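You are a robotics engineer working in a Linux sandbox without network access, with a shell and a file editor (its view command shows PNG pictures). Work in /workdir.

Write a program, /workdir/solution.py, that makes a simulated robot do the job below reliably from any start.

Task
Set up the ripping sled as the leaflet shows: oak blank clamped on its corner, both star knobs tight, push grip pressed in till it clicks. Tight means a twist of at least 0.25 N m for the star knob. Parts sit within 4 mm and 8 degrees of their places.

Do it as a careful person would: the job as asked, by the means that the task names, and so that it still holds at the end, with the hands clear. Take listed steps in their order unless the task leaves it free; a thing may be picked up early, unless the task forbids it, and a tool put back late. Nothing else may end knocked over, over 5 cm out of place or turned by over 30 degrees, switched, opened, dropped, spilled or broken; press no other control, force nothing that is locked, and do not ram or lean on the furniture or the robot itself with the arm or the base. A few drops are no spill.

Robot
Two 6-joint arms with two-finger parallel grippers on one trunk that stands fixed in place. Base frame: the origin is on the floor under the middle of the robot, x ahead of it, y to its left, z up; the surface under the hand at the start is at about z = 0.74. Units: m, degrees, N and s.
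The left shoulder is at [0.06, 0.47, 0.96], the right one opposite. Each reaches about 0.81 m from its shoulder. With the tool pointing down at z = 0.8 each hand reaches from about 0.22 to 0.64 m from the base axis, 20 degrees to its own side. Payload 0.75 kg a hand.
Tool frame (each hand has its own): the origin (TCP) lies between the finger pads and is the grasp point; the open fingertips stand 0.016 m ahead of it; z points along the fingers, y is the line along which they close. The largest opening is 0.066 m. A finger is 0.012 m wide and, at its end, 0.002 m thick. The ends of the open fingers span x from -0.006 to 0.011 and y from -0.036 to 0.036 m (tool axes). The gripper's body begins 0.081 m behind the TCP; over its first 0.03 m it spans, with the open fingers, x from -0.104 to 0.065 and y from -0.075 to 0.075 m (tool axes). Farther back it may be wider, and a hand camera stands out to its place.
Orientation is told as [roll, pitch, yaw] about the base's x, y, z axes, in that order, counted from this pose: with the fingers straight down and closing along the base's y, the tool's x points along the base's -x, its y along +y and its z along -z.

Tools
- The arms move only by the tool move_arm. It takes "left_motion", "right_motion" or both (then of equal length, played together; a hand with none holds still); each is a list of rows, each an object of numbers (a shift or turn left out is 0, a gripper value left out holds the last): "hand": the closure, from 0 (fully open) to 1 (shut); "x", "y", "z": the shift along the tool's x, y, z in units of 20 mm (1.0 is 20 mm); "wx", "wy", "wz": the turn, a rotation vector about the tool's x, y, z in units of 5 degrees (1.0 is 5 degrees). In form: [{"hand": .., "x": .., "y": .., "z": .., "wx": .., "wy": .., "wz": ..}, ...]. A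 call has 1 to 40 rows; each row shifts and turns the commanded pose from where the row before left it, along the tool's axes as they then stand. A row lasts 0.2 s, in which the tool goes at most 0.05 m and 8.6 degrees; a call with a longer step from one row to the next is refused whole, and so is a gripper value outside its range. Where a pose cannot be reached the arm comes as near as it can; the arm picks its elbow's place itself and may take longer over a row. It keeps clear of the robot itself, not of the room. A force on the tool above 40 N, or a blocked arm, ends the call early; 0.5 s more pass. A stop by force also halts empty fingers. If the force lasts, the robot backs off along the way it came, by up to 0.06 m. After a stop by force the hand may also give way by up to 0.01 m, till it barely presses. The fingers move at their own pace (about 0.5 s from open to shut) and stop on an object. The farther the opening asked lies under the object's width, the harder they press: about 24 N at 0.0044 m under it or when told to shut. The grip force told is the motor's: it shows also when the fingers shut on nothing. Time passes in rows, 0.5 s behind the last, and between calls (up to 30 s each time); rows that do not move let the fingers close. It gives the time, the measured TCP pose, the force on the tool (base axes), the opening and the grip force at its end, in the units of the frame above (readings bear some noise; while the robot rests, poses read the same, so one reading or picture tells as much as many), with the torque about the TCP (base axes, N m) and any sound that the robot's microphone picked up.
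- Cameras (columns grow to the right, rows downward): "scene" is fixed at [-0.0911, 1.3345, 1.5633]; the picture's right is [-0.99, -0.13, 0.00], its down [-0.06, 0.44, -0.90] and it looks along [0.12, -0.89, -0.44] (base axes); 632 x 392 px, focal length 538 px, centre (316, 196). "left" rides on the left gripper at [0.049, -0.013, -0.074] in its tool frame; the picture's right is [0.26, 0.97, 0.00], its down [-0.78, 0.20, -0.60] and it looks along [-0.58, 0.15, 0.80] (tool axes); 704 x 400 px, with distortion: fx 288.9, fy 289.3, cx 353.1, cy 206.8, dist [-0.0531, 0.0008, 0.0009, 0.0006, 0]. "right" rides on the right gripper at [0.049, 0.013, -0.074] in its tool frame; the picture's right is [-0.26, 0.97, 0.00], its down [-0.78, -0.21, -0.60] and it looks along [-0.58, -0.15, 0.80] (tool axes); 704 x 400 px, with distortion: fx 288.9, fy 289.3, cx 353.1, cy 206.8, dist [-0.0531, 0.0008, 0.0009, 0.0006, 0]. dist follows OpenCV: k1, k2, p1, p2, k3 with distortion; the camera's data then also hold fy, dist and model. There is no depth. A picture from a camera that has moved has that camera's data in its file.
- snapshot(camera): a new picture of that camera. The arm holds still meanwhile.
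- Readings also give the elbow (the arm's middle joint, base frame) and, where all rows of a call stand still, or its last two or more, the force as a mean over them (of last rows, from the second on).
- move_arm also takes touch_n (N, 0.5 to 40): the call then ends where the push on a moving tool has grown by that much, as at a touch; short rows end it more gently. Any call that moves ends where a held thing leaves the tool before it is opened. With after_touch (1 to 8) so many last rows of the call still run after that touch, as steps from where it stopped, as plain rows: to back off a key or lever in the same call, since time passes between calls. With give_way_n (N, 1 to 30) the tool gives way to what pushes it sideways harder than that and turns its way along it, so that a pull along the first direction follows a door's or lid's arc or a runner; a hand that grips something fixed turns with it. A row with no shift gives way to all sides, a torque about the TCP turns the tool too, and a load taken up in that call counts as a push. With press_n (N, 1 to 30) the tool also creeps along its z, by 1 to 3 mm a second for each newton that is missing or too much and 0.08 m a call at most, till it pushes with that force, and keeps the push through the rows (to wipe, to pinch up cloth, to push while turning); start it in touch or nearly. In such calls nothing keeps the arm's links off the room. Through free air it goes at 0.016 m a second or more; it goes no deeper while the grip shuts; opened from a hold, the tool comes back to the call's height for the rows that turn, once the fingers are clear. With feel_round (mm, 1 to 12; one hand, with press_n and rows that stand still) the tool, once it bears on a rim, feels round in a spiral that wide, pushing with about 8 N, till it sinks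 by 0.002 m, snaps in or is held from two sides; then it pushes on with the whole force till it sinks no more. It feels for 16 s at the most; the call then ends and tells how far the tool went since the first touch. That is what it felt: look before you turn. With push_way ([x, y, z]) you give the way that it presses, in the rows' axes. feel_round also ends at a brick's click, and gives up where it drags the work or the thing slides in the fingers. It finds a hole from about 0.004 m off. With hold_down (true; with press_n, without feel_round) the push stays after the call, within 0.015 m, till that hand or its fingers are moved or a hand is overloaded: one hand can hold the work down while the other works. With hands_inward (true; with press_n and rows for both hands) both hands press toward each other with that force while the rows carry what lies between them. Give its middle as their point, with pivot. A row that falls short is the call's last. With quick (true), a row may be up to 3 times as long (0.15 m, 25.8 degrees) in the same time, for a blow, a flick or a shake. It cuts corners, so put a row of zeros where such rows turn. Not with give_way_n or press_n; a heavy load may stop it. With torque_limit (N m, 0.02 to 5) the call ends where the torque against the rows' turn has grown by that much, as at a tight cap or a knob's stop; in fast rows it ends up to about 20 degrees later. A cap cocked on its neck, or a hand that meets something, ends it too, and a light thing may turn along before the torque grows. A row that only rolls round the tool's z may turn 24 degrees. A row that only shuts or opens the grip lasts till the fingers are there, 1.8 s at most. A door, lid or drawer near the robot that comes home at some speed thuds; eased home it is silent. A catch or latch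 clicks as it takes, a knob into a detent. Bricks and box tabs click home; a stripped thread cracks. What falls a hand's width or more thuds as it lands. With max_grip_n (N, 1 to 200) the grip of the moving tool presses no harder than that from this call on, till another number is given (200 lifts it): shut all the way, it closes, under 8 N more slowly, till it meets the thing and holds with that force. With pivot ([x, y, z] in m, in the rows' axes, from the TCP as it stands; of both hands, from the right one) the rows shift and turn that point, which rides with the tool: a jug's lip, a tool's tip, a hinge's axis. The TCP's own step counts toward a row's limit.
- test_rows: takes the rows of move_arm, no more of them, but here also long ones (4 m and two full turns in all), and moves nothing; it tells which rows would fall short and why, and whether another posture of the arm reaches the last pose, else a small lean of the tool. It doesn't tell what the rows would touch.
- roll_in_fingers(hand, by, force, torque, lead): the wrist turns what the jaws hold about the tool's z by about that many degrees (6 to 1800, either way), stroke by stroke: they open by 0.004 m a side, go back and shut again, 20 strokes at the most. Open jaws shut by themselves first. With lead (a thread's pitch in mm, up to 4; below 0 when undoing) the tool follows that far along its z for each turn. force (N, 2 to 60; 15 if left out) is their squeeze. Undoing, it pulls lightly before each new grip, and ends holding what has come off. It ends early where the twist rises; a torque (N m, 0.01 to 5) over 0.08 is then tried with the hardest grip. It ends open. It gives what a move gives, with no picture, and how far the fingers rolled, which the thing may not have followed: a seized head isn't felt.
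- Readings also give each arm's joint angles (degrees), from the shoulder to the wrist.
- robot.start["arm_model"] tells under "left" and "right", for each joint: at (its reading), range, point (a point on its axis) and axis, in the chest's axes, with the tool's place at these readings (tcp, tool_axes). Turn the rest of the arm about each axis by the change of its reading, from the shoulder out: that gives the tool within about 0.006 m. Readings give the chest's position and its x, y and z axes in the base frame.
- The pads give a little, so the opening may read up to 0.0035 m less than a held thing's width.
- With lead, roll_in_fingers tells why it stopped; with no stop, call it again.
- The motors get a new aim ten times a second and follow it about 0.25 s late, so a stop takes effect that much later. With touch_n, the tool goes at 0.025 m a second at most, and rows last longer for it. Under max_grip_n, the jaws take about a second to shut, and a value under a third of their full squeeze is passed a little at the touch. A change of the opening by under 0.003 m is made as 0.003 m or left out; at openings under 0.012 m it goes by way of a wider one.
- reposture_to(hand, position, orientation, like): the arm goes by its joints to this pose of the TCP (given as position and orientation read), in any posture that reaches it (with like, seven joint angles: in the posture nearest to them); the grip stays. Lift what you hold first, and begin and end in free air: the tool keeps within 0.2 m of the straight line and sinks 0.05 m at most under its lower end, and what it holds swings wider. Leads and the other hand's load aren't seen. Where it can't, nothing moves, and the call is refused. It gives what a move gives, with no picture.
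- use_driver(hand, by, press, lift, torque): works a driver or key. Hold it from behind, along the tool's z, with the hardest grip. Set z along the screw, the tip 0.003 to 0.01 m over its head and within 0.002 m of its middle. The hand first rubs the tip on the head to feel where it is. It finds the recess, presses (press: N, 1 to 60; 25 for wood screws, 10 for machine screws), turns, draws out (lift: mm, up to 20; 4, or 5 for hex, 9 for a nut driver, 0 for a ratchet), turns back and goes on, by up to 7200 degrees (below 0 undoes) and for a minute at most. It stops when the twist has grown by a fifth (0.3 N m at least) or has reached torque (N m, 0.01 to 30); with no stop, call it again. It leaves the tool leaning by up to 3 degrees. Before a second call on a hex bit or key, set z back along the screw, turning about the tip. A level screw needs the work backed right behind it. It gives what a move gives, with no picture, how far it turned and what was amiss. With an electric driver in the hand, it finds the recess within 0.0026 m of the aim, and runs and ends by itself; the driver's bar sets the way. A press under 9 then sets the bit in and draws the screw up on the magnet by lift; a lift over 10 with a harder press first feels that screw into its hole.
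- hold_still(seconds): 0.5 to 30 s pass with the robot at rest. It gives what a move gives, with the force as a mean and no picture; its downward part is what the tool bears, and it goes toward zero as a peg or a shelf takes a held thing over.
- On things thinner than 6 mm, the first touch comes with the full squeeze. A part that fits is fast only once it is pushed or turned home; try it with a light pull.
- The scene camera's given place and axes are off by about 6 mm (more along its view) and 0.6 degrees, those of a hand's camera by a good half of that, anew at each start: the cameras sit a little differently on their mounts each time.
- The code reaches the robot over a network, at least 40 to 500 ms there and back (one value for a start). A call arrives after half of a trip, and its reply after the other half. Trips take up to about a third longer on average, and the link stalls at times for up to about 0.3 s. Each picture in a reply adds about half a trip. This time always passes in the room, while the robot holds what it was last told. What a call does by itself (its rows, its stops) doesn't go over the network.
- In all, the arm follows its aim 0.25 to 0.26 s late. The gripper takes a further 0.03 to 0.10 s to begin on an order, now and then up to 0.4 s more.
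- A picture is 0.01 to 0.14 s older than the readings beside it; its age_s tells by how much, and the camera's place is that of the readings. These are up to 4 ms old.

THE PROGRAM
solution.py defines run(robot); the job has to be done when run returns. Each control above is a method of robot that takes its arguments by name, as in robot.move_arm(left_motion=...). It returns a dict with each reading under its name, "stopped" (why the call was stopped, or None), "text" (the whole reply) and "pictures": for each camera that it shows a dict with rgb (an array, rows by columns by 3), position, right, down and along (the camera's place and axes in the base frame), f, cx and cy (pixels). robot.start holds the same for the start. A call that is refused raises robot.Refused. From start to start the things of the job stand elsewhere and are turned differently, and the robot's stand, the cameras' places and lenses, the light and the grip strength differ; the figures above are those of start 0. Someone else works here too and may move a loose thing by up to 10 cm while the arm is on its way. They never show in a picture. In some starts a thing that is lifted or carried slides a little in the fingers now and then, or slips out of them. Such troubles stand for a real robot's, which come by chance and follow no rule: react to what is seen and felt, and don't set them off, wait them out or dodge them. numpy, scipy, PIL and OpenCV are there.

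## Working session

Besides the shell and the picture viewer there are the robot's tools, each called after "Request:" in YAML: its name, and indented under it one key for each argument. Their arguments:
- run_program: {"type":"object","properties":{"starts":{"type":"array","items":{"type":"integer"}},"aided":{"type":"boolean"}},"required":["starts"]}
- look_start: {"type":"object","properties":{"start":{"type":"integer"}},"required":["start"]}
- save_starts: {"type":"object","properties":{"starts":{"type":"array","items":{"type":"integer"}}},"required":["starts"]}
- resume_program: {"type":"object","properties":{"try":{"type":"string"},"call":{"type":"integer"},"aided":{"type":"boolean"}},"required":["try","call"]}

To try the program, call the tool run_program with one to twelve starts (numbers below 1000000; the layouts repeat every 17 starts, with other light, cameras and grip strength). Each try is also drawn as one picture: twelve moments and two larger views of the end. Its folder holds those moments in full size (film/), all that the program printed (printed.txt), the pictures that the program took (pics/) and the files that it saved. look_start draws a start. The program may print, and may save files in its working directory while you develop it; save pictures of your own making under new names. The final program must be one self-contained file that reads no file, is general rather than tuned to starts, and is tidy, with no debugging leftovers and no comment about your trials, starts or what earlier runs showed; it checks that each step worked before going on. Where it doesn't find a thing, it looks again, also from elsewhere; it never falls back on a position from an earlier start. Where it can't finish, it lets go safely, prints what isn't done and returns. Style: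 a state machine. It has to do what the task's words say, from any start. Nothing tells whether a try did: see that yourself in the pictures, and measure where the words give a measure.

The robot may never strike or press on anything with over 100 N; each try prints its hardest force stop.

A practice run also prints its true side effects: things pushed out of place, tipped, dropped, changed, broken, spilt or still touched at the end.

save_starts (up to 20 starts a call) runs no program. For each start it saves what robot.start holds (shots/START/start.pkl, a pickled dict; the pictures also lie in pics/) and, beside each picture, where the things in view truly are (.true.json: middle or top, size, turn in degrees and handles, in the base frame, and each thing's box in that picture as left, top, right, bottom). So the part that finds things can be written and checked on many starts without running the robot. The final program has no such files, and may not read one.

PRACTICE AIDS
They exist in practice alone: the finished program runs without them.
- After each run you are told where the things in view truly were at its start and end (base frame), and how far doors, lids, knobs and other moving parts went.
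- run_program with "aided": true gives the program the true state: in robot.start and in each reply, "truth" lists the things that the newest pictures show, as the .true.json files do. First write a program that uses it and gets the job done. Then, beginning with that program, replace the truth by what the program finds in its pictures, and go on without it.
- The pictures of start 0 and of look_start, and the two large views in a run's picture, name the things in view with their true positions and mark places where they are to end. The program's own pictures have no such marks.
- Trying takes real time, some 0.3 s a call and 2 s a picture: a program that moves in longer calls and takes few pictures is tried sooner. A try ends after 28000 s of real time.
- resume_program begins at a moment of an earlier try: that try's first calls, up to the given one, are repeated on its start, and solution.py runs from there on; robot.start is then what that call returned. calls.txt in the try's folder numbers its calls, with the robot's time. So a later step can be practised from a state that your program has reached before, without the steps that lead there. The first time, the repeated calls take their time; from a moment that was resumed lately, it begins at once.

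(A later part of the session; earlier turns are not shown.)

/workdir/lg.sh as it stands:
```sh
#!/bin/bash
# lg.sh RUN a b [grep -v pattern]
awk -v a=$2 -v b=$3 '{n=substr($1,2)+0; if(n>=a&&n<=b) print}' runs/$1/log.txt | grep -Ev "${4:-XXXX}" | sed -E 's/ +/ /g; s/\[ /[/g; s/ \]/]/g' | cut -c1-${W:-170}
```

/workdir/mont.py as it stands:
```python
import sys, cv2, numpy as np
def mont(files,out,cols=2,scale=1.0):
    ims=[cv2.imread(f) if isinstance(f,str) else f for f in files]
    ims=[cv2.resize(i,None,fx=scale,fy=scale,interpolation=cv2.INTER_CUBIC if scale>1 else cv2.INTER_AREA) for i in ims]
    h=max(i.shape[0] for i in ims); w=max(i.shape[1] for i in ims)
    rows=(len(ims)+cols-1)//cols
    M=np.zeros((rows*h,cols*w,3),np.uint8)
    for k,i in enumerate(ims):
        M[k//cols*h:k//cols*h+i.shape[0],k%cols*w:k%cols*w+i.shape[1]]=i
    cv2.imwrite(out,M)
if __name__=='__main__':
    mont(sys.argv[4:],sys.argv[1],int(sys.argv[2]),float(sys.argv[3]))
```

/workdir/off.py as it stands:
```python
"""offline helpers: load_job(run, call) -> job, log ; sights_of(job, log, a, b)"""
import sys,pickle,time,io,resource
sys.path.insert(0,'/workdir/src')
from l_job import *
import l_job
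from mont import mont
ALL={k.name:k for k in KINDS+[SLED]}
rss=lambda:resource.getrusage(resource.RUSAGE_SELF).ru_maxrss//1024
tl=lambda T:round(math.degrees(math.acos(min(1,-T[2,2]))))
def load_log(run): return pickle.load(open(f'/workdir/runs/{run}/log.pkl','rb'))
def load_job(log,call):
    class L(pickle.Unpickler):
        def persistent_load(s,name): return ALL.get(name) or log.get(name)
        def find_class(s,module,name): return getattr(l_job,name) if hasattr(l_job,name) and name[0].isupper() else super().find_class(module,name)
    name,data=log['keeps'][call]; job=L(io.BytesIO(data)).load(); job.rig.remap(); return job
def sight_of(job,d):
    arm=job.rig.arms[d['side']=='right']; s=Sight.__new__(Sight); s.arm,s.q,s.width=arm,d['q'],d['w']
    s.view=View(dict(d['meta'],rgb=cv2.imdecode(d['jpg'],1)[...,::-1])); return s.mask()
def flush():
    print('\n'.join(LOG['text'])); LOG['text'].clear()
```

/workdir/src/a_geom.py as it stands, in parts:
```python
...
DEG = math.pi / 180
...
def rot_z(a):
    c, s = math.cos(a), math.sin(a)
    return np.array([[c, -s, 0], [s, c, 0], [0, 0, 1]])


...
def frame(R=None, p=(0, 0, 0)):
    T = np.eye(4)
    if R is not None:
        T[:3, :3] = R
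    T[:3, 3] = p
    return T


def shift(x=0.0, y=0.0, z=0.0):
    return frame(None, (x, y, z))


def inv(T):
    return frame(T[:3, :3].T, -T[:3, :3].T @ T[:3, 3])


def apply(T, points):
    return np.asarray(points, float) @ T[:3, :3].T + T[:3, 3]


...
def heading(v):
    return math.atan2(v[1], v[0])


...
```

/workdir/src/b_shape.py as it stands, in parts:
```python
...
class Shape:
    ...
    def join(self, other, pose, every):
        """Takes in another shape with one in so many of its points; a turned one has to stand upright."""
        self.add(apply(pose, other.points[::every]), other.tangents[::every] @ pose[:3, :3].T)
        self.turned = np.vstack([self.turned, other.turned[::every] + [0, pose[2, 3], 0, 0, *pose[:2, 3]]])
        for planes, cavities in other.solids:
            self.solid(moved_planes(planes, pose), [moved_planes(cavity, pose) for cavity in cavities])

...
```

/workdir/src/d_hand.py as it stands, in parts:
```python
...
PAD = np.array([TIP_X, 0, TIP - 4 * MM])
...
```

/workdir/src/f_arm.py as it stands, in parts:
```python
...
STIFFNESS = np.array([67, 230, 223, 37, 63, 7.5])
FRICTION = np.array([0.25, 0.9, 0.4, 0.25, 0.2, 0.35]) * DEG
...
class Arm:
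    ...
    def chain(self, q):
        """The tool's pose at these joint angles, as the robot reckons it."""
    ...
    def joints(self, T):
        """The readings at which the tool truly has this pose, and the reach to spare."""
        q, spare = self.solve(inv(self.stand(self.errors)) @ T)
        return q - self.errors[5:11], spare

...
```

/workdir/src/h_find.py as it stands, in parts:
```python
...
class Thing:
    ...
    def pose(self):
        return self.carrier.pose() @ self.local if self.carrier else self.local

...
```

```bash
cd /workdir; cat > t14.py <<'EOF'
from off import *
log=load_log(sys.argv[1]); a,b=int(sys.argv[2]),int(sys.argv[3])
np.set_printoptions(precision=2,suppress=True,linewidth=220)
job=load_job(log,max(k for k in log['keeps'] if k<=a))
for c in log['calls']:
    if a<=c['n']<=b:
        s=c['side']; arm=job.rig.arms[s=='right']; r=c['reply']; T=arm.chain(c['q']); tq=np.array(r[s+'_ft_torque']); F=np.array(r[s+'_wrist_force'])
        sl=(c['aim']-c['q']+c['sag'])/DEG; al=T[:3,2]
        print(c['n'],c['tag'][:6].ljust(6),'yaw %6.1f'%(heading(T[:3,1])/DEG),'q4 %5.1f'%(c['q'][4]/DEG),'tq',tq,'F',F.round(0),'roll %.2f'%(tq@al),'slack',sl.round(1),'w %.1f'%(r[s+'_width']*1e3), str(r['stopped'] or '')[:30])
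EOF
./py t14.py 021_start112 795 900
```

```text
795 follow yaw   72.7 q4  71.9 tq [ 0.24 -0.07  0.08] F [-1. -4.  4.] roll 0.08 slack [ 0.5  1.4 -0.7  0.2  0.7  0.2] w 37.0 
796 sync   yaw   72.5 q4  72.1 tq [ 0.05 -0.11  0.04] F [0. 1. 1.] roll 0.02 slack [-0.  -0.2  0.3 -0.  -0.2 -0.1] w 37.0 
797 grip   yaw   72.4 q4  72.3 tq [ 0.03 -0.04  0.04] F [-1. -1. -1.] roll -0.01 slack [ 0.  -0.2  0.4 -0.3 -0.4  0. ] w 50.0 
798 follow yaw -165.9 q4  65.9 tq [-0.03  0.   -0.02] F [-5. -4.  0.] roll 0.02 slack [-0.3  0.6 -0.6  0.3 -0.1 -0.4] w 50.0 
800 step   yaw -165.9 q4  65.5 tq [0.05 0.04 0.  ] F [-3. -2.  0.] roll 0.02 slack [-0.4  0.2 -0.5  0.4 -0.  -0.2] w 50.0 
801 grip   yaw -165.9 q4  65.6 tq [-0.03  0.   -0.04] F [-4. -2.  0.] roll 0.04 slack [-0.4  0.2 -0.4  0.5 -0.1 -0.3] w 37.0 
802 bear   yaw -165.9 q4  65.6 tq [ 0.05 -0.03 -0.02] F [-0.  1.  6.] roll -0.01 slack [ 0.   1.1  0.4 -0.5  0.1  0. ] w 37.0 
803 follow yaw  128.5 q4  28.4 tq [0.18 0.04 0.22] F [-1. -1.  2.] roll -0.08 slack [ 0.3  1.1 -0.3 -0.   0.8  0.2] w 37.0 
804 follow yaw  112.7 q4  36.9 tq [-0.23 -0.14 -0.35] F [-1.  0.  3.] roll 0.13 slack [0.  1.3 0.4 0.  0.1 0. ] w 36.7 stopped in row 5 (right hand):
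805 sync   yaw  112.9 q4  36.8 tq [ 0.05 -0.18 -0.06] F [-1. -1.  1.] roll 0.05 slack [ 0.   0.  -0.1 -0.1  0.1  0.3] w 36.7 
806 grip   yaw  112.9 q4  36.8 tq [ 0.02 -0.03  0.  ] F [ 1.  1. -0.] roll 0.01 slack [ 0.   0.1 -0.1 -0.1  0.1  0.3] w 50.8 
807 follow yaw -166.0 q4  65.5 tq [-0.03 -0.02 -0.05] F [-5. -2.  1.] roll 0.03 slack [-0.3  0.8 -1.   0.2  0.2 -0.4] w 50.8 
809 step   yaw -166.0 q4  65.2 tq [ 0.02  0.06 -0.03] F [-4. -2.  0.] roll 0.06 slack [-0.4  0.4 -0.8  0.4 -0.1 -0.4] w 50.8 
810 grip   yaw -165.8 q4  65.4 tq [-0.07  0.08  0.07] F [-2. -1.  1.] roll -0.00 slack [-0.4  0.4 -0.7  0.4 -0.3 -0.3] w 37.5 
811 bear   yaw -165.7 q4  65.2 tq [0.13 0.08 0.01] F [-1.  1. 12.] roll 0.02 slack [-0.   2.1  0.7 -1.6  0.4  0.3] w 37.5 
812 follow yaw -168.3 q4  61.5 tq [-0.08  0.16  0.49] F [8. 6. 7.] roll -0.31 slack [-0.   0.6  0.9 -0.8  0.2  1. ] w 37.8 
813 follow yaw -171.4 q4  58.0 tq [-0.04  0.2   0.41] F [6. 5. 6.] roll -0.23 slack [ 0.   0.6  1.  -0.6  0.2  0.9] w 37.8 
814 follow yaw -174.6 q4  54.9 tq [-0.04  0.2   0.39] F [6. 4. 7.] roll -0.22 slack [ 0.   0.5  1.2 -0.4  0.1  0.6] w 38.1 
815 follow yaw -177.9 q4  51.6 tq [0.06 0.13 0.29] F [6. 6. 6.] roll -0.17 slack [ 0.   0.6  1.1 -0.7  0.4  0.6] w 38.1 
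816 follow yaw  178.9 q4  48.9 tq [-0.08  0.29  0.29] F [6. 4. 6.] roll -0.10 slack [ 0.1  0.5  1.3 -0.3  0.   0.3] w 38.1 
817 follow yaw  175.8 q4  46.3 tq [-0.01  0.27  0.23] F [5. 4. 7.] roll -0.05 slack [ 0.2  0.5  1.2 -0.9 -0.1  0.7] w 37.8 
818 follow yaw  172.0 q4  43.8 tq [0.05 0.31 0.09] F [6. 5. 6.] roll 0.09 slack [ 0.3  0.5  1.1 -1.  -0.1  0.3] w 37.5 
819 follow yaw  168.9 q4  41.1 tq [-0.01  0.4   0.27] F [3. 2. 7.] roll -0.03 slack [ 0.2  0.6  0.9 -0.8  0.3  0.9] w 37.3 
820 follow yaw  165.7 q4  39.0 tq [0.03 0.35 0.34] F [4. 3. 6.] roll -0.11 slack [ 0.3  0.6  1.  -1.   0.2  1.2] w 37.0 
821 follow yaw  162.5 q4  37.0 tq [0.   0.35 0.45] F [6. 4. 6.] roll -0.22 slack [ 0.3  0.5  1.1 -0.6  0.2  0.9] w 37.0 
822 follow yaw  159.1 q4  35.2 tq [0.14 0.36 0.43] F [6. 5. 5.] roll -0.16 slack [ 0.2  0.5  1.1 -0.2  0.2  0.6] w 37.3 
823 follow yaw  156.0 q4  33.8 tq [0.12 0.3  0.6 ] F [4. 2. 6.] roll -0.34 slack [ 0.2  0.5  1.1 -0.6  0.3  1.1] w 37.5 
824 follow yaw  153.0 q4  32.6 tq [0.09 0.33 0.56] F [4. 3. 6.] roll -0.31 slack [ 0.2  0.5  1.1 -0.5  0.3  1.3] w 37.8 
825 follow yaw  149.8 q4  31.5 tq [0.06 0.17 0.52] F [5. 4. 5.] roll -0.35 slack [ 0.2  0.5  0.9 -0.4  0.7  1.3] w 37.8 
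826 sync   yaw  149.7 q4  31.5 tq [0.08 0.02 0.08] F [ 2.  0. -1.] roll -0.03 slack [-0.  -0.   0.   0.1  0.  -0.2] w 37.8 
827 grip   yaw  149.7 q4  31.8 tq [-0.02 -0.03 -0.02] F [ 0. -0. -0.] roll -0.00 slack [ 0.   0.   0.  -0.  -0.3 -0.1] w 51.0 
828 follow yaw -166.0 q4  65.6 tq [-0.04  0.   -0.04] F [-4. -2.  1.] roll 0.04 slack [-0.3  0.7 -0.9  0.2  0.2 -0.4] w 51.0 
830 step   yaw -165.8 q4  65.8 tq [ 0.01 -0.01 -0.03] F [-4. -2. -1.] roll 0.02 slack [-0.3  0.2 -0.4  0.5 -0.3 -0.5] w 51.0 
831 grip   yaw -165.6 q4  66.1 tq [-0.04  0.14  0.03] F [-4. -2.  1.] roll 0.06 slack [-0.3  0.1 -0.1  0.6 -0.6 -0.5] w 37.5 
832 bear   yaw -165.6 q4  66.1 tq [ 0.14 -0.24 -0.14] F [-2.  0.  6.] roll -0.04 slack [-0.   1.1  0.4 -0.5  0.1  0. ] w 37.5 
833 follow yaw  168.9 q4  42.2 tq [ 0.03  0.03 -0.22] F [-1.  1. -0.] roll 0.20 slack [0.  1.3 0.4 0.  0.1 0. ] w 37.5 stopped in row 7 (right hand):
834 sync   yaw  169.2 q4  42.5 tq [0.22 0.13 0.12] F [ 0.  1. -1.] roll 0.00 slack [ 0.1 -0.1  0.2  0.  -0.3  0.2] w 37.5 
835 grip   yaw  169.2 q4  42.6 tq [-0.04  0.01  0.05] F [ 2.  1. -1.] roll -0.04 slack [ 0.  -0.1  0.2  0.  -0.4  0.1] w 50.5 
836 follow yaw -166.1 q4  65.3 tq [-0.01  0.02 -0.07] F [-5. -4. -0.] roll 0.07 slack [-0.4  0.9 -1.1  0.4  0.3 -0.6] w 50.5 
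838 step   yaw -165.4 q4  66.6 tq [ 0.05 -0.02 -0.01] F [-2. -1. -1.] roll -0.01 slack [-0.5 -0.3 -0.7  0.4  0.3  0.2] w 50.5 
839 step   yaw -165.7 q4  67.5 tq [-0.03 -0.03  0.07] F [ 1.  0. -0.] roll -0.07 slack [-0.3 -0.6 -0.2  0.4 -0.1  0.2] w 50.5 
840 step   yaw -165.7 q4  67.5 tq [0.02 0.04 0.02] F [ 5.  2. -0.] roll 0.00 slack [ 0.2 -0.5  0.2  0.2 -0.2  0.3] w 50.5 
841 step   yaw -165.8 q4  67.4 tq [0.04 0.01 0.03] F [ 2.  1. -0.] roll -0.03 slack [ 0.3 -0.4  0.3  0.5 -0.4 -0.1] w 50.5 
842 grip   yaw -165.8 q4  67.4 tq [-0.03  0.12  0.15] F [5. 2. 2.] roll -0.05 slack [ 0.3 -0.5  0.3  0.5 -0.4 -0.1] w 38.1 
843 bear   yaw -165.8 q4  67.2 tq [ 0.19 -0.1  -0.05] F [-0.  1. 13.] roll -0.04 slack [-0.   2.1  0.7 -1.6  0.4  0.1] w 38.1 
844 follow yaw -168.5 q4  63.2 tq [0.06 0.01 0.32] F [5. 4. 6.] roll -0.27 slack [-0.1  0.7  0.7 -0.8  0.4  1.1] w 37.8 
845 follow yaw -172.0 q4  59.6 tq [0.04 0.01 0.24] F [4. 4. 7.] roll -0.20 slack [ 0.2  0.6  0.8 -0.8  0.2  0.8] w 37.8 
846 follow yaw -175.4 q4  56.6 tq [0.04 0.01 0.15] F [4. 3. 7.] roll -0.12 slack [ 0.2  0.5  1.1 -0.7 -0.1  0.7] w 37.3 
847 follow yaw -178.5 q4  53.2 tq [ 0.06 -0.12  0.33] F [5. 3. 7.] roll -0.34 slack [ 0.   0.6  0.9 -0.5  0.2  0.8] w 37.0 
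848 follow yaw  178.7 q4  50.1 tq [0.03 0.16 0.45] F [8. 5. 6.] roll -0.29 slack [ 0.   0.5  1.2 -0.4  0.2  1. ] w 37.0 
849 follow yaw  175.9 q4  47.2 tq [0.11 0.03 0.54] F [8. 6. 6.] roll -0.43 slack [ 0.   0.5  1.2 -0.4  0.3  1.2] w 37.0 
850 follow yaw  173.2 q4  44.8 tq [0.1  0.28 0.66] F [7. 5. 6.] roll -0.40 slack [ 0.2  0.4  1.4 -0.7  0.1  1.4] w 37.3 
851 follow yaw  170.1 q4  42.0 tq [0.07 0.3  0.58] F [8. 5. 5.] roll -0.33 slack [ 0.   0.5  1.3 -0.2  0.4  0.7] w 37.8 
852 follow yaw  167.1 q4  40.2 tq [0.05 0.22 0.44] F [5. 2. 6.] roll -0.26 slack [ 0.1  0.4  1.6 -0.2 -0.1  0.7] w 37.8 
853 follow yaw  163.9 q4  38.1 tq [0.06 0.27 0.38] F [6. 5. 6.] roll -0.19 slack [ 0.2  0.5  1.3 -0.6  0.1  1.1] w 38.1 
854 follow yaw  160.3 q4  35.9 tq [0.09 0.3  0.31] F [4. 4. 7.] roll -0.11 slack [ 0.2  0.7  0.9 -0.8  0.6  0.9] w 38.1 
855 follow yaw  156.7 q4  34.7 tq [0.19 0.24 0.11] F [4. 3. 6.] roll 0.06 slack [ 0.3  0.6  1.1 -0.7  0.1  0.5] w 37.8 
856 follow yaw  153.2 q4  33.1 tq [0.12 0.23 0.14] F [2. 2. 6.] roll 0.01 slack [ 0.3  0.7  0.6 -0.9  0.5  0.9] w 37.3 
857 follow yaw  149.6 q4  32.5 tq [0.19 0.26 0.25] F [3. 3. 7.] roll -0.05 slack [ 0.3  0.6  1.1 -0.6  0.1  0.4] w 37.0 
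858 sync   yaw  149.5 q4  32.5 tq [ 0.1  -0.04  0.04] F [ 0. -0.  2.] roll -0.02 slack [-0.  -0.  -0.   0.1  0.  -0.2] w 37.0 
859 grip   yaw  149.4 q4  32.5 tq [ 0.02  0.02 -0.03] F [-0.  1. -1.] roll 0.04 slack [-0.   0.  -0.  -0.  -0.  -0.3] w 50.0 
860 follow yaw  149.9 q4  37.5 tq [ 0.03 -0.06  0.  ] F [-0. -0. -2.] roll -0.01 slack [-0.  -1.  -0.4 -0.6  0.   1.1] w 50.0 
861 sync   yaw  149.7 q4  37.5 tq [-0.03 -0.07 -0.01] F [ 1. -1. -0.] roll -0.03 slack [ 0.   0.1 -0.  -0.1  0.  -0.1] w 50.0 
862 move   yaw -167.0 q4  84.4 tq [ 0.01 -0.01 -0.05] F [-6. -4. -2.] roll 0.05 slack [ 0.3  1.2 -1.9 -0.   0.8 -0.6] w 65.9 
864 move   yaw -167.2 q4  65.9 tq [-0.05  0.05 -0.01] F [1. 1. 0.] roll 0.04 slack [-0.1  1.  -0.6  0.2  0.6 -0.2] w 62.1 
865 follow yaw -167.1 q4  65.0 tq [-0.04  0.03  0.01] F [-0. -0.  2.] roll 0.01 slack [-0.3  1.  -0.7  0.3  0.4 -0.3] w 62.1 
866 follow yaw -166.9 q4  63.5 tq [-0.05  0.04  0.03] F [1. 0. 1.] roll 0.00 slack [-0.4  0.6  0.3  0.5  0.1 -0.2] w 62.1 
868 step   yaw -166.7 q4  64.4 tq [-0.01 -0.05  0.01] F [-1. -1. -0.] roll -0.03 slack [-0.3 -0.  -0.8  0.5  0.1  0.3] w 62.1 
869 step   yaw -166.8 q4  64.5 tq [-0.04  0.05  0.01] F [-3. -1. -1.] roll 0.02 slack [-0.3 -0.3 -0.7  0.4 -0.2 -0. ] w 62.1 
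870 grip   yaw -166.6 q4  64.7 tq [ 0.09 -0.07 -0.01] F [-5. -1. -0.] roll -0.04 slack [-0.3 -0.4 -0.3  0.5 -0.4 -0. ] w 37.8 
871 bear   yaw -166.7 q4  64.5 tq [ 0.08 -0.16 -0.02] F [0. 0. 6.] roll -0.08 slack [-0.   1.1  0.3 -0.6  0.3  0.1] w 37.8 
872 follow yaw  128.3 q4  27.0 tq [0.06 0.02 0.39] F [-1. -1.  1.] roll -0.28 slack [ 0.2  1.  -0.3  0.   0.6  0.9] w 37.8 
873 follow yaw  105.9 q4  40.0 tq [-0.04 -0.01 -0.16] F [1. 2. 3.] roll 0.10 slack [0.  1.3 0.4 0.  0.1 0. ] w 37.8 stopped in row 7 (right hand):
874 sync   yaw  106.4 q4  39.6 tq [ 0.16 -0.03  0.3 ] F [2. 1. 0.] roll -0.15 slack [ 0.1  0.1 -0.2 -0.2  0.4  0.5] w 37.5 
875 grip   yaw  105.9 q4  40.0 tq [ 0.01 -0.03  0.04] F [ 0. -0. -0.] roll -0.03 slack [ 0.1  0.2 -0.3  0.1 -0.   0. ] w 50.5 
876 follow yaw -166.8 q4  63.7 tq [-0.02 -0.05 -0.04] F [-5. -4.  0.] roll 0.01 slack [-0.3  0.6 -0.5  0.2  0.  -0.3] w 50.5 
878 step   yaw -166.7 q4  63.8 tq [-0.02  0.02  0.  ] F [-1. -1.  0.] roll 0.01 slack [-0.3  0.2 -0.3  0.5 -0.2 -0.3] w 50.5 
879 grip   yaw -166.5 q4  63.9 tq [ 0.02 -0.2  -0.07] F [-4. -2.  0.] roll -0.06 slack [-0.3  0.2 -0.3  0.5 -0.3 -0.2] w 37.8 
880 bear   yaw -166.2 q4  64.3 tq [ 0.2  -0.08 -0.11] F [-3. -0. 14.] roll 0.02 slack [-0.1  1.8  1.4 -1.1 -0.2 -0.1] w 37.8 
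881 follow yaw -168.9 q4  61.1 tq [0.07 0.03 0.45] F [5. 5. 7.] roll -0.36 slack [ 0.   0.4  1.7 -0.5 -0.3  0.7] w 37.8 
882 follow yaw -172.5 q4  57.2 tq [0.01 0.13 0.39] F [7. 5. 7.] roll -0.25 slack [ 0.2  0.6  0.9 -0.9  0.3  1. ] w 37.8 
883 follow yaw -175.7 q4  54.3 tq [0.03 0.17 0.3 ] F [5. 3. 7.] roll -0.16 slack [ 0.1  0.4  1.2 -0.5 -0.2  0.5] w 37.8 
884 follow yaw -178.8 q4  51.1 tq [-0.06  0.21  0.23] F [5. 4. 7.] roll -0.08 slack [ 0.1  0.5  1.2 -0.7  0.   0.7] w 37.8 
885 follow yaw  177.8 q4  48.0 tq [0.07 0.13 0.2 ] F [5. 4. 7.] roll -0.09 slack [ 0.1  0.5  1.1 -0.7  0.3  0.5] w 37.5 
886 follow yaw  174.6 q4  45.2 tq [0.03 0.26 0.35] F [7. 5. 6.] roll -0.16 slack [ 0.1  0.5  1.2 -0.7  0.2  0.6] w 37.0 
887 follow yaw  171.4 q4  42.3 tq [0.07 0.38 0.52] F [7. 5. 6.] roll -0.24 slack [ 0.   0.7  0.9 -0.3  0.6  0.6] w 37.0 
888 follow yaw  168.9 q4  40.1 tq [-0.03  0.14  0.61] F [6. 5. 6.] roll -0.45 slack [ 0.1  0.4  1.4 -0.4  0.1  1.3] w 37.5 
889 follow yaw  165.7 q4  37.9 tq [0.07 0.25 0.55] F [6. 6. 6.] roll -0.33 slack [ 0.1  0.3  1.5 -0.3  0.2  0.8] w 37.8 
890 follow yaw  162.8 q4  35.8 tq [-0.01  0.17  0.57] F [7. 5. 4.] roll -0.41 slack [ 0.   0.4  1.3 -0.2  0.4  1.1] w 37.8 
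891 follow yaw  159.4 q4  33.7 tq [0.09 0.3  0.49] F [6. 5. 6.] roll -0.26 slack [ 0.2  0.5  0.9 -0.7  0.9  1.1] w 38.1 
892 follow yaw  156.0 q4  32.6 tq [0.1  0.34 0.38] F [6. 4. 7.] roll -0.15 slack [ 0.2  0.4  1.2 -0.5  0.2  0.7] w 38.3 
893 follow yaw  151.9 q4  31.2 tq [0.14 0.3  0.04] F [4. 4. 5.] roll 0.13 slack [ 0.3  0.5  0.9 -0.5  0.7  0.4] w 38.3 
894 follow yaw  148.2 q4  30.5 tq [ 0.02 -0.1  -0.27] F [3. 4. 4.] roll 0.20 slack [ 0.1  0.6  0.9  0.1  0.6 -0.3] w 37.8 
895 sync   yaw  148.0 q4  30.7 tq [ 0.2   0.16 -0.03] F [ 1.  1. -0.] roll 0.16 slack [-0.  -0.   0.1  0.  -0.2 -0.3] w 37.8 
896 grip   yaw  148.0 q4  30.3 tq [-0.01 -0.03  0.01] F [ 2.  1. -1.] roll -0.02 slack [ 0.   0.1 -0.1  0.1  0.3 -0.2] w 50.8 
897 follow yaw  148.4 q4  35.3 tq [ 0.02 -0.04  0.02] F [ 0.  0. -2.] roll -0.03 slack [-0.  -0.8 -0.7 -0.3  0.1  0.7] w 50.8 
898 sync   yaw  148.2 q4  35.3 tq [-0.01 -0.06  0.  ] F [-0.  1. -0.] roll -0.03 slack [ 0.   0.   0.1 -0.  -0.  -0.1] w 50.8 
899 move   yaw -167.8 q4  84.2 tq [ 0.04  0.03 -0.06] F [-4. -3. -1.] roll 0.07 slack [ 0.4  1.  -1.5 -0.4  0.6 -0.4] w 65.6 
```

```bash
cd /workdir; cat > t14.py <<'EOF'
from off import *
np.set_printoptions(precision=2,suppress=True,linewidth=220)
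for run in sys.argv[1:]:
  log=load_log(run); ks=sorted(log['keeps'])
  for a,b in zip(ks,ks[1:]+[9999]):
    st=log['keeps'][a][0]
    if st not in('tighten','screw'): continue
    try: job=load_job(log,b if b<9999 else a)
    except Exception as e: print(run,e); break
    out=[];mod=[]
    for c in log['calls']:
      if a<c['n']<=b and c['tag']=='follow' and c['reply'][c['side']+'_width']<.04:
        s=c['side']; arm=job.rig.arms[s=='right']; r=c['reply']; T=arm.pose(c['q']); tq=np.array(r[s+'_ft_torque']); F=np.array(r[s+'_wrist_force'])
        p=apply(T,PAD); m=(tq+np.cross(T[:3,3]-p,F))[2]
        ax=shift(*p); dq=(arm.joints(ax@frame(rot_z(-.01))@inv(ax)@T)[0]-arm.joints(T)[0])/.01
        out.append(f"{m:.2f}"+('*' if r['stopped'] else '')); mod.append(np.abs(dq)@(FRICTION*STIFFNESS)); tilt=tl(T)
    if out and (st=='tighten' or '*' in ''.join(out) or a%4==0): print(run[-3:],a,st[:5],'tilt',tilt,'turned',round(job.seat.turned/DEG),'|',' '.join(out),'| fric %.2f %.2f'%(mod[0],mod[-1]))
EOF
./py t14.py 021_start112 021_start105; ls runs/021_start112; cat runs/021_start112/printed.txt | tail -5
```

```text
112 640 screw tilt 36 turned 300 | 0.07 0.08 | fric 1.01 4.99
112 700 screw tilt 36 turned 1022 | 0.05 0.15 | fric 0.99 4.87
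112 712 screw tilt 36 turned 1142 | 0.08 0.12 | fric 0.90 4.64
112 732 screw tilt 36 turned 1383 | 0.07 0.11 | fric 0.94 4.69
112 760 screw tilt 36 turned 1744 | 0.09 0.09 | fric 0.92 4.72
112 788 screw tilt 36 turned 2105 | 0.06 0.10 | fric 0.95 4.63
112 797 screw tilt 36 turned 2186 | 0.22 -0.35* | fric 0.93 1.69
112 806 tight tilt 33 turned 2230 | 0.52 0.43 0.41 0.31 0.31 0.24 0.10 0.28 0.35 0.46 0.44 0.61 0.56 0.52 | fric 3.33 0.67
112 827 screw tilt 36 turned 2256 | -0.23* | fric 1.99 1.99
112 835 tight tilt 32 turned 2300 | 0.34 0.26 0.17 0.35 0.48 0.56 0.68 0.60 0.45 0.39 0.31 0.11 0.14 0.25 | fric 3.36 0.73
112 859 screw tilt 37 turned 2387 | 0.39 -0.17* | fric 0.94 1.96
112 875 tight tilt 33 turned 2432 | 0.47 0.42 0.32 0.25 0.21 0.37 0.54 0.62 0.56 0.58 0.49 0.39 0.04 -0.27 | fric 3.19 0.59
112 896 screw tilt 34 turned 2511 | 0.14 0.01* | fric 0.93 1.53
112 913 tight tilt 33 turned 2557 | 0.54 0.48 0.41 0.35 0.12 0.09 0.21 0.44 0.55 0.50 0.43 -0.03 0.11 0.16 | fric 3.56 0.67
112 943 screw tilt 36 turned 2650 | 0.65 -0.24* | fric 1.01 2.44
112 959 tight tilt 32 turned 2695 | 0.62 0.65 0.46 0.41 0.29 0.27 0.16 0.11 0.37 0.47 0.45 0.31 0.28 0.07 | fric 3.59 0.57
112 983 screw tilt 36 turned 2760 | 0.70 -0.28* | fric 1.02 1.05
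112 1000 tight tilt 34 turned 0 | 0.66 0.69 | fric 3.49 3.13
112 1084 screw tilt 18 turned 684 | -0.05* | fric 1.68 1.68
112 1093 tight tilt 17 turned 733 | 0.07 0.07 0.09 0.05 0.06 0.07 0.06 0.08 0.06 0.09 0.08 0.11 0.09 0.07 | fric 2.55 0.90
112 1225 screw tilt 18 turned 2212 | 0.06 -0.07* | fric 0.55 1.63
112 1235 tight tilt 16 turned 2765 | 0.11 0.26 0.30 0.36 0.33 0.40 0.37 0.48 0.53 0.45 0.51 0.55 0.56 0.60 | fric 2.59 0.77
112 1260 tight tilt 35 turned 2770 | 0.61 0.81 | fric 3.45 3.07
105 696 screw tilt 18 turned 266 | 0.07 -0.08* | fric 0.34 1.01
105 708 tight tilt 19 turned 316 | 0.09 0.08 0.06 0.07 0.07 0.05 0.08 0.11 0.08 0.09 0.10 0.08 0.08 0.04 | fric 1.83 0.35
105 730 screw tilt 18 turned 411 | 0.08 -0.05* | fric 0.36 1.26
105 739 tight tilt 19 turned 460 | 0.07 0.11 0.06 0.10 0.06 0.08 0.06 0.06 0.09 0.06 0.04 0.07 0.08 0.10 | fric 1.77 0.30
105 770 screw tilt 18 turned 680 | 0.09 -0.07* | fric 0.40 1.47
105 782 tight tilt 17 turned 730 | 0.09 0.08 0.10 0.03 0.09 0.07 0.08 0.08 0.03 0.06 0.07 0.07 0.06 0.07 | fric 1.71 0.34
105 824 screw tilt 18 turned 1089 | 0.06 0.08 | fric 0.41 1.94
105 836 screw tilt 18 turned 1184 | 0.04 -0.07* | fric 0.38 1.22
105 848 tight tilt 19 turned 1232 | 0.07 0.05 0.03 0.08 0.10 0.06 0.06 0.09 0.06 0.04 0.05 0.10 0.11 0.09 | fric 1.69 0.30
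105 921 screw tilt 18 turned 1952 | 0.05 -0.14* | fric 0.38 1.92
calls.txt
film
film.png
log.pkl
log.txt
pics
printed.txt
solution.py
[1008]    TWIST 0.58 after 4.94 in all 2765.02
[1115]    TWIST -0.07 after 49.48 in all 733.07
[1257]    TWIST 0.49 after 41.79 in all 2253.34
[1276]    TWIST 0.54 after 5.11 in all 2770.14
[1280] END cpu 160 t 2530
```

```bash
cd /workdir; ./lg.sh 021_start105 0 5000 "sled 0|lower|orbit|settled|found|SCREW|turned|knob 0|grip 3|behold|locate|FETCH|CARRY|CHOOSE|TICK|CHECK" | cut -c1-150 | head -130
```

```text
[0] SURVEY t 0
[14] mount left 0.84
[14] roamed 0.55 -> 0.81 508 [7. 4.2 5.5 -0.6 -1. 0.2]
[44] mount right 0.87
[44] roamed 0.86 -> 0.86 570 [8.2 -1.3 4.7 -1. -0.1 -0.]
[60] errors [array([-0.6, 0.1, 0.6, 1.2, 0.9, -1.5]), array([-0. , -0.3, 0.5, 1. , -0.8, -0.2])] sled [540.3 -73.2 758.1]
[60] PLAN vee block [503.1 345.4 751.8] left tilt 24 > 24 pad [-15. 0. 19.] cost 3.35 to [507.9 -3.4 750.1]
[74] INSERT t 185
[87] entered [-0.8 -0.8 -1.4]
[89] IN [0.5 -0.3 0.3] [0. -0.2 -0.2]
[95] SEATED? vee block 0.79 221 [0.1 -0. 0.1 0.4 -0.3 -0.6] free 0.81 [0.4 0.2 0.2 1. -1. -0.4]
[95] DONE vee block
[95] PLAN vee block [468.8 132.9 752.4] left tilt 0 ~ 0 pad [0. 0. 15.] cost 2.73 to [400. 25. 737.1]
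[108] SET_DOWN t 240
[112] set down [-0.3 -0.1 -0.6 0.1 0.1 0.1]
[115] PLAN vee block [399.9 25.2 752.] right tilt 6 > 6 pad [0. 0. 15.] cost 0.74 to [509.1 -142.9 750.1]
[132] INSERT t 290
[140] entered [1.8 1.6 -0.2]
[144] IN [-0.3 -0.6 0.3] [0.9 0.8 0.3]
[150] SEATED? vee block 0.81 248 [0. 0.4 -0.1 0.1 0.7 0.1] free 0.82 [-0. 0.6 -0.3 0.5 1. 0.2]
[150] DONE vee block
[150] PLAN end stop [414.4 191.1 762.9] left tilt 12 > 12 pad [0. 0. 26.] cost 0.28 to [507.1 55.4 744.1]
[159] grip 14.80 of 16.00 tool moved [0.3 0.3 0.1 0.1 0.1 0.]
[162] INSERT t 346
[174] entered [-1.2 1. -0.8]
[178] felt: stopped in row 3 (left hand): it sank and bears again, or is held from two sides; the commanded pose is now th
[179] felt [0.6 -0.4 -0.3]
[180] IN [0.2 -0.6 -0.2] [-0.1 0.7 1.7]
[186] SEATED? end stop 0.71 156 [0.6 -0.2 0.1 0.1 -1. -1.9] free 0.73 [0.9 -0.1 0.4 0.1 -1.5 -2.]
[186] DONE end stop
[186] PLAN end stop [380.3 113.1 763.2] right tilt 36 > 36 pad [0. 0. 26.] cost 2.68 to [509. -201.9 744.2]
[196] grip 14.80 of 16.00 tool moved [-1.1 -0.1 0.6 -0.4 -0.2 -0.1]
[199] INSERT t 415
[205] entered [-0. -0.4 0.]
[209] IN [-0.3 -0.2 0.1] [-0.2 -0.5 0.]
[215] SEATED? end stop 0.64 168 [0.1 0.3 0. 0.4 0.3 -2.3] free 0.76 [-1.3 0.2 8. -1. 0.7 -2.5]
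[215] TROUBLE the end stop isn't in its seat
[215] RECOVER t 438
[217] PLAN end stop [509.8 -203. 778.] right tilt 1 > 0 pad [0. 0. 26.] cost 0.00 to [508.8 -202.4 744.2]
[220] askew 0.63 0.68 [0.4 -1.1 -2.4 1.1 1.9 -0.4]
[223] askew 0.49 0.52 [-2.3 1.6 -3.1 0.7 1.4 1.5]
[228] grip 14.80 of 16.00 tool moved [-1.4 0.6 -1.1 0.4 -0.2 0.1]
[231] INSERT t 464
[236] entered [0.2 -0.6 -3.]
[239] IN [1.1 -0.3 -0.1] [0.9 0.1 -0.5]
[245] SEATED? end stop 0.60 165 [-0.1 -0.4 -0.1 -0.7 0.3 0.4] free 0.69 [1.1 -1.2 1.5 -0.8 -0.5 -2.3]
[245] DONE end stop
[245] PLAN push grip [711.9 -280.8 752.9] right tilt 30 ~ 16 pad [0. 0. 61.] cost 9.25 to [694. -242. 747.2]
[248] askew 0.73 0.73 [0.9 -0.5 -0.1 0.4 -0.9 0.1]
[251] askew 0.69 0.69 [0.2 -0.1 -0. -0.1 -0.1 -0.]
[258] SET_DOWN t 514
[263] set down [1.4 1.8 -0.4 0.1 -0.2 0.5]
[266] PLAN push grip [677.1 -275.7 751.9] right tilt 41 > 42 pad [-0. 0. 29.] cost 3.83 to [578.1 -73. 745.3]
[269] askew 0.85 0.84 [-0.6 -5.6 -0.3 -0.4 -4.5 0.4]
[272] askew 0.64 0.66 [0.1 -0.8 0.3 -1.2 -0.9 -0.]
[275] grip 26.10 of 18.80 tool moved [-0.3 -0.1 0.8 0.1 0.1 0.1]
[278] TROUBLE the fingers missed the push grip
[278] RECOVER t 548
[281] PLAN push grip [671.3 -272.1 752.2] right tilt 41 > 42 pad [0. 0. 29.] cost 3.96 to [578.1 -73. 745.3]
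[284] askew 0.79 0.80 [0.5 -0.4 -0.9 1.3 -2.2 0.4]
[287] askew 0.68 0.68 [-0.1 -0. 0.5 -0.4 -0.6 0.]
[292] grip 18.10 of 18.80 tool moved [0.1 -0.5 0.6 0.3 0.1 -0.3]
[295] INSERT t 581
[301] entered [-0.1 -0.7 -0.7]
[307] IN [0.4 0.3 1.4] [0.1 -0.7 -0.2]
[313] SEATED? push grip 0.84 49 [0.7 0.6 0. 0.3 -0.2 -0.] free 0.84 [0.8 0.7 0.3 0.5 -0.4 -0.]
[313] CLICK t 608
[316] askew 0.00 0.76 [0.7 -1. 1.4 -0.4 -0.2 0.]
[321] push 4 [-0.3 0.8 0.1] [1. 0. 8.8]
[322] push 8 [-0.6 0.3 0.] [-0.6 0. 13.1]
[323] HEARD snap
[323] push 13 [-0.7 0. -0.9] [4.2 3.7 17.1]
[325] DONE push grip
[325] PLAN heel post [354.3 -136.4 775.3] right tilt 12 > 12 pad [0. 0. 28.] cost 0.29 to [584.3 -143. 745.1]
[334] grip 20.40 of 22.00 tool moved [0.4 -0.1 0.4 -0. 0.2 -0.1]
[338] INSERT t 661
[346] entered [-0.2 -0.8 -1.5]
[349] IN [-0.1 -0.1 0.3] [-0.3 0.1 -0.1]
[355] SEATED? heel post 0.62 214 [0.2 0. -0.3 0. -0.1 -0.] free 0.70 [0.3 0. -3.5 -0.5 -0.2 -0.1]
[355] DONE heel post
[355] PLAN heel post [474.1 -407.2 775.4] right tilt 42 > 42 pad [0. -0. 28.] cost 3.81 to [583.8 -3. 745.1]
[361] askew 0.48 0.48 [-0.1 1.3 0.4 0.1 0.2 0.]
[366] grip 20.50 of 22.00 tool moved [-0.8 -0. 0.2 -0. 0.7 0.3]
[370] INSERT t 721
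[382] entered [-0. -0.4 -2.1]
[385] IN [0.4 0.5 0.1] [0.2 0.1 -0.5]
[391] SEATED? heel post 0.84 218 [0.5 0.8 -0. 0.2 0. -0.] free 0.83 [0.4 0.8 -1.1 -0.1 0.3 -0.6]
[391] DONE heel post
[391] PLAN blank [415.1 -168.3 752.1] right tilt 0 > 45 pad [0. 0. 0.] cost 2.16 to [507.8 -73.4 787.1]
[405] grip 29.40 of 30.00 tool moved [-0.5 0. -0.5 0.2 0.1 0.]
[408] INSERT t 786
[413] witness 0.76 105 [0.7 2.1 0.5 0.2 2.3 0.] z [-0.8 -2.1 -0.1]
[418] witness 0.70 118 [-0.6 0.6 -0.9 -0.3 1. -0.1] z [1.1 -0.6 -0.2]
[428] entered [0.1 0.3 -3.7]
[438] witness 0.74 118 [0.7 2.3 0.3 1.9 2.5 0.5] z [-0.7 -2.3 -0.2]
[438] IN [0.9 -0.4 -0.5] [1.6 0.4 0.4]
[451] SEATED? blank 0.69 453 [0.4 -0. 0.2 -0.2 1.3 -0.] free 0.71 [0.6 -0.1 -0.2 -0.3 1.7 -0.2]
[451] DONE blank
[451] PLAN clamp bar [653.8 205.7 744.6] left tilt 36 > 36 pad [0. 0. 8.5] cost 6.79 to [549.7 -3.3 808.1]
[458] askew 0.40 0.40 [-0.1 -0.2 -0.8 -0.2 0.2 -0.1]
[458] TROUBLE the clamp bar isn't where it was
[458] RECOVER t 868
[460] SEEK t 871
[471] PLAN clamp bar [619.6 264.4 745.] left tilt 36 > 36 pad [-22. 0. 8.5] cost 6.80 to [549.7 -3.3 808.1]
[480] grip 23.10 of 24.00 tool moved [0.2 2.2 -0.1 -0.2 0.3 -0.3]
[483] INSERT t 929
[493] entered [-0.3 -0.1 -1.1]
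[498] IN [0.6 0.7 -0.1] [0.8 -1.6 0.3]
[504] SEATED? clamp bar 0.75 225 [0.2 0.5 -0.4 0.1 -0.3 0.2] free 0.80 [-0. 0.1 -1.9 0.3 -0.2 0.1]
[504] DONE clamp bar
[504] PLAN clamp bar [528. 259.3 745.1] left tilt 0 ~ 0 pad [0. 0. 8.5] cost 4.29 to [400. 4. 737.1]
[514] grip 23.40 of 24.00 tool moved [-0.2 -0.4 -0.6 0.2 0.3 -0.1]
[517] SET_DOWN t 986
[522] set down [-1.1 -1.4 -0.4 -0.3 0.1 0.3]
[525] PLAN clamp bar [401.4 -1.1 745.1] right tilt 6 > 6 pad [0. 0. 8.5] cost 0.99 to [550.9 -142.7 808.1]
[538] grip 23.40 of 24.00 tool moved [-0. -0.1 0.2 0.4 -0.2 0.1]
[541] INSERT t 1036
[550] entered [0.1 -1.3 -4.1]
[554] IN [-0.3 -0.3 -0.8] [1.5 1.4 0.3]
[560] SEATED? clamp bar 0.74 222 [-0.1 -0.5 -0.2 -0.2 -0.1 -0.] free 0.81 [-0.5 -0.5 -2.1 -1.3 1.4 0.3]
[560] DONE clamp bar
[560] PLAN washer [381.7 -361.3 751.1] right tilt 5 > 6 pad [0. -0. 3.] cost 0.10 to [550.2 -142.8 824.1]
[563] askew 0.90 0.90 [-0.1 -0.3 -0.6 -0.6 0. 0.]
[566] askew 0.80 0.81 [0.2 -0.1 -0.9 -0.4 -1.2 -0.]
[569] grip 21.50 of 24.00 tool moved [1.2 0. 0.8 -0.1 0.2 -0.4]
[572] INSERT t 1091
[584] entered [-0.4 -0.1 -6.]
[586] IN [-0.3 0.2 2.2] [0.2 -0.5 0.]
[592] SEATED? washer 0.96 94 [0.3 0.5 -0. 0. 0. 0.] free 0.96 [0.3 0.5 -0. -0.1 0.3 0.]
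[592] DONE washer
```

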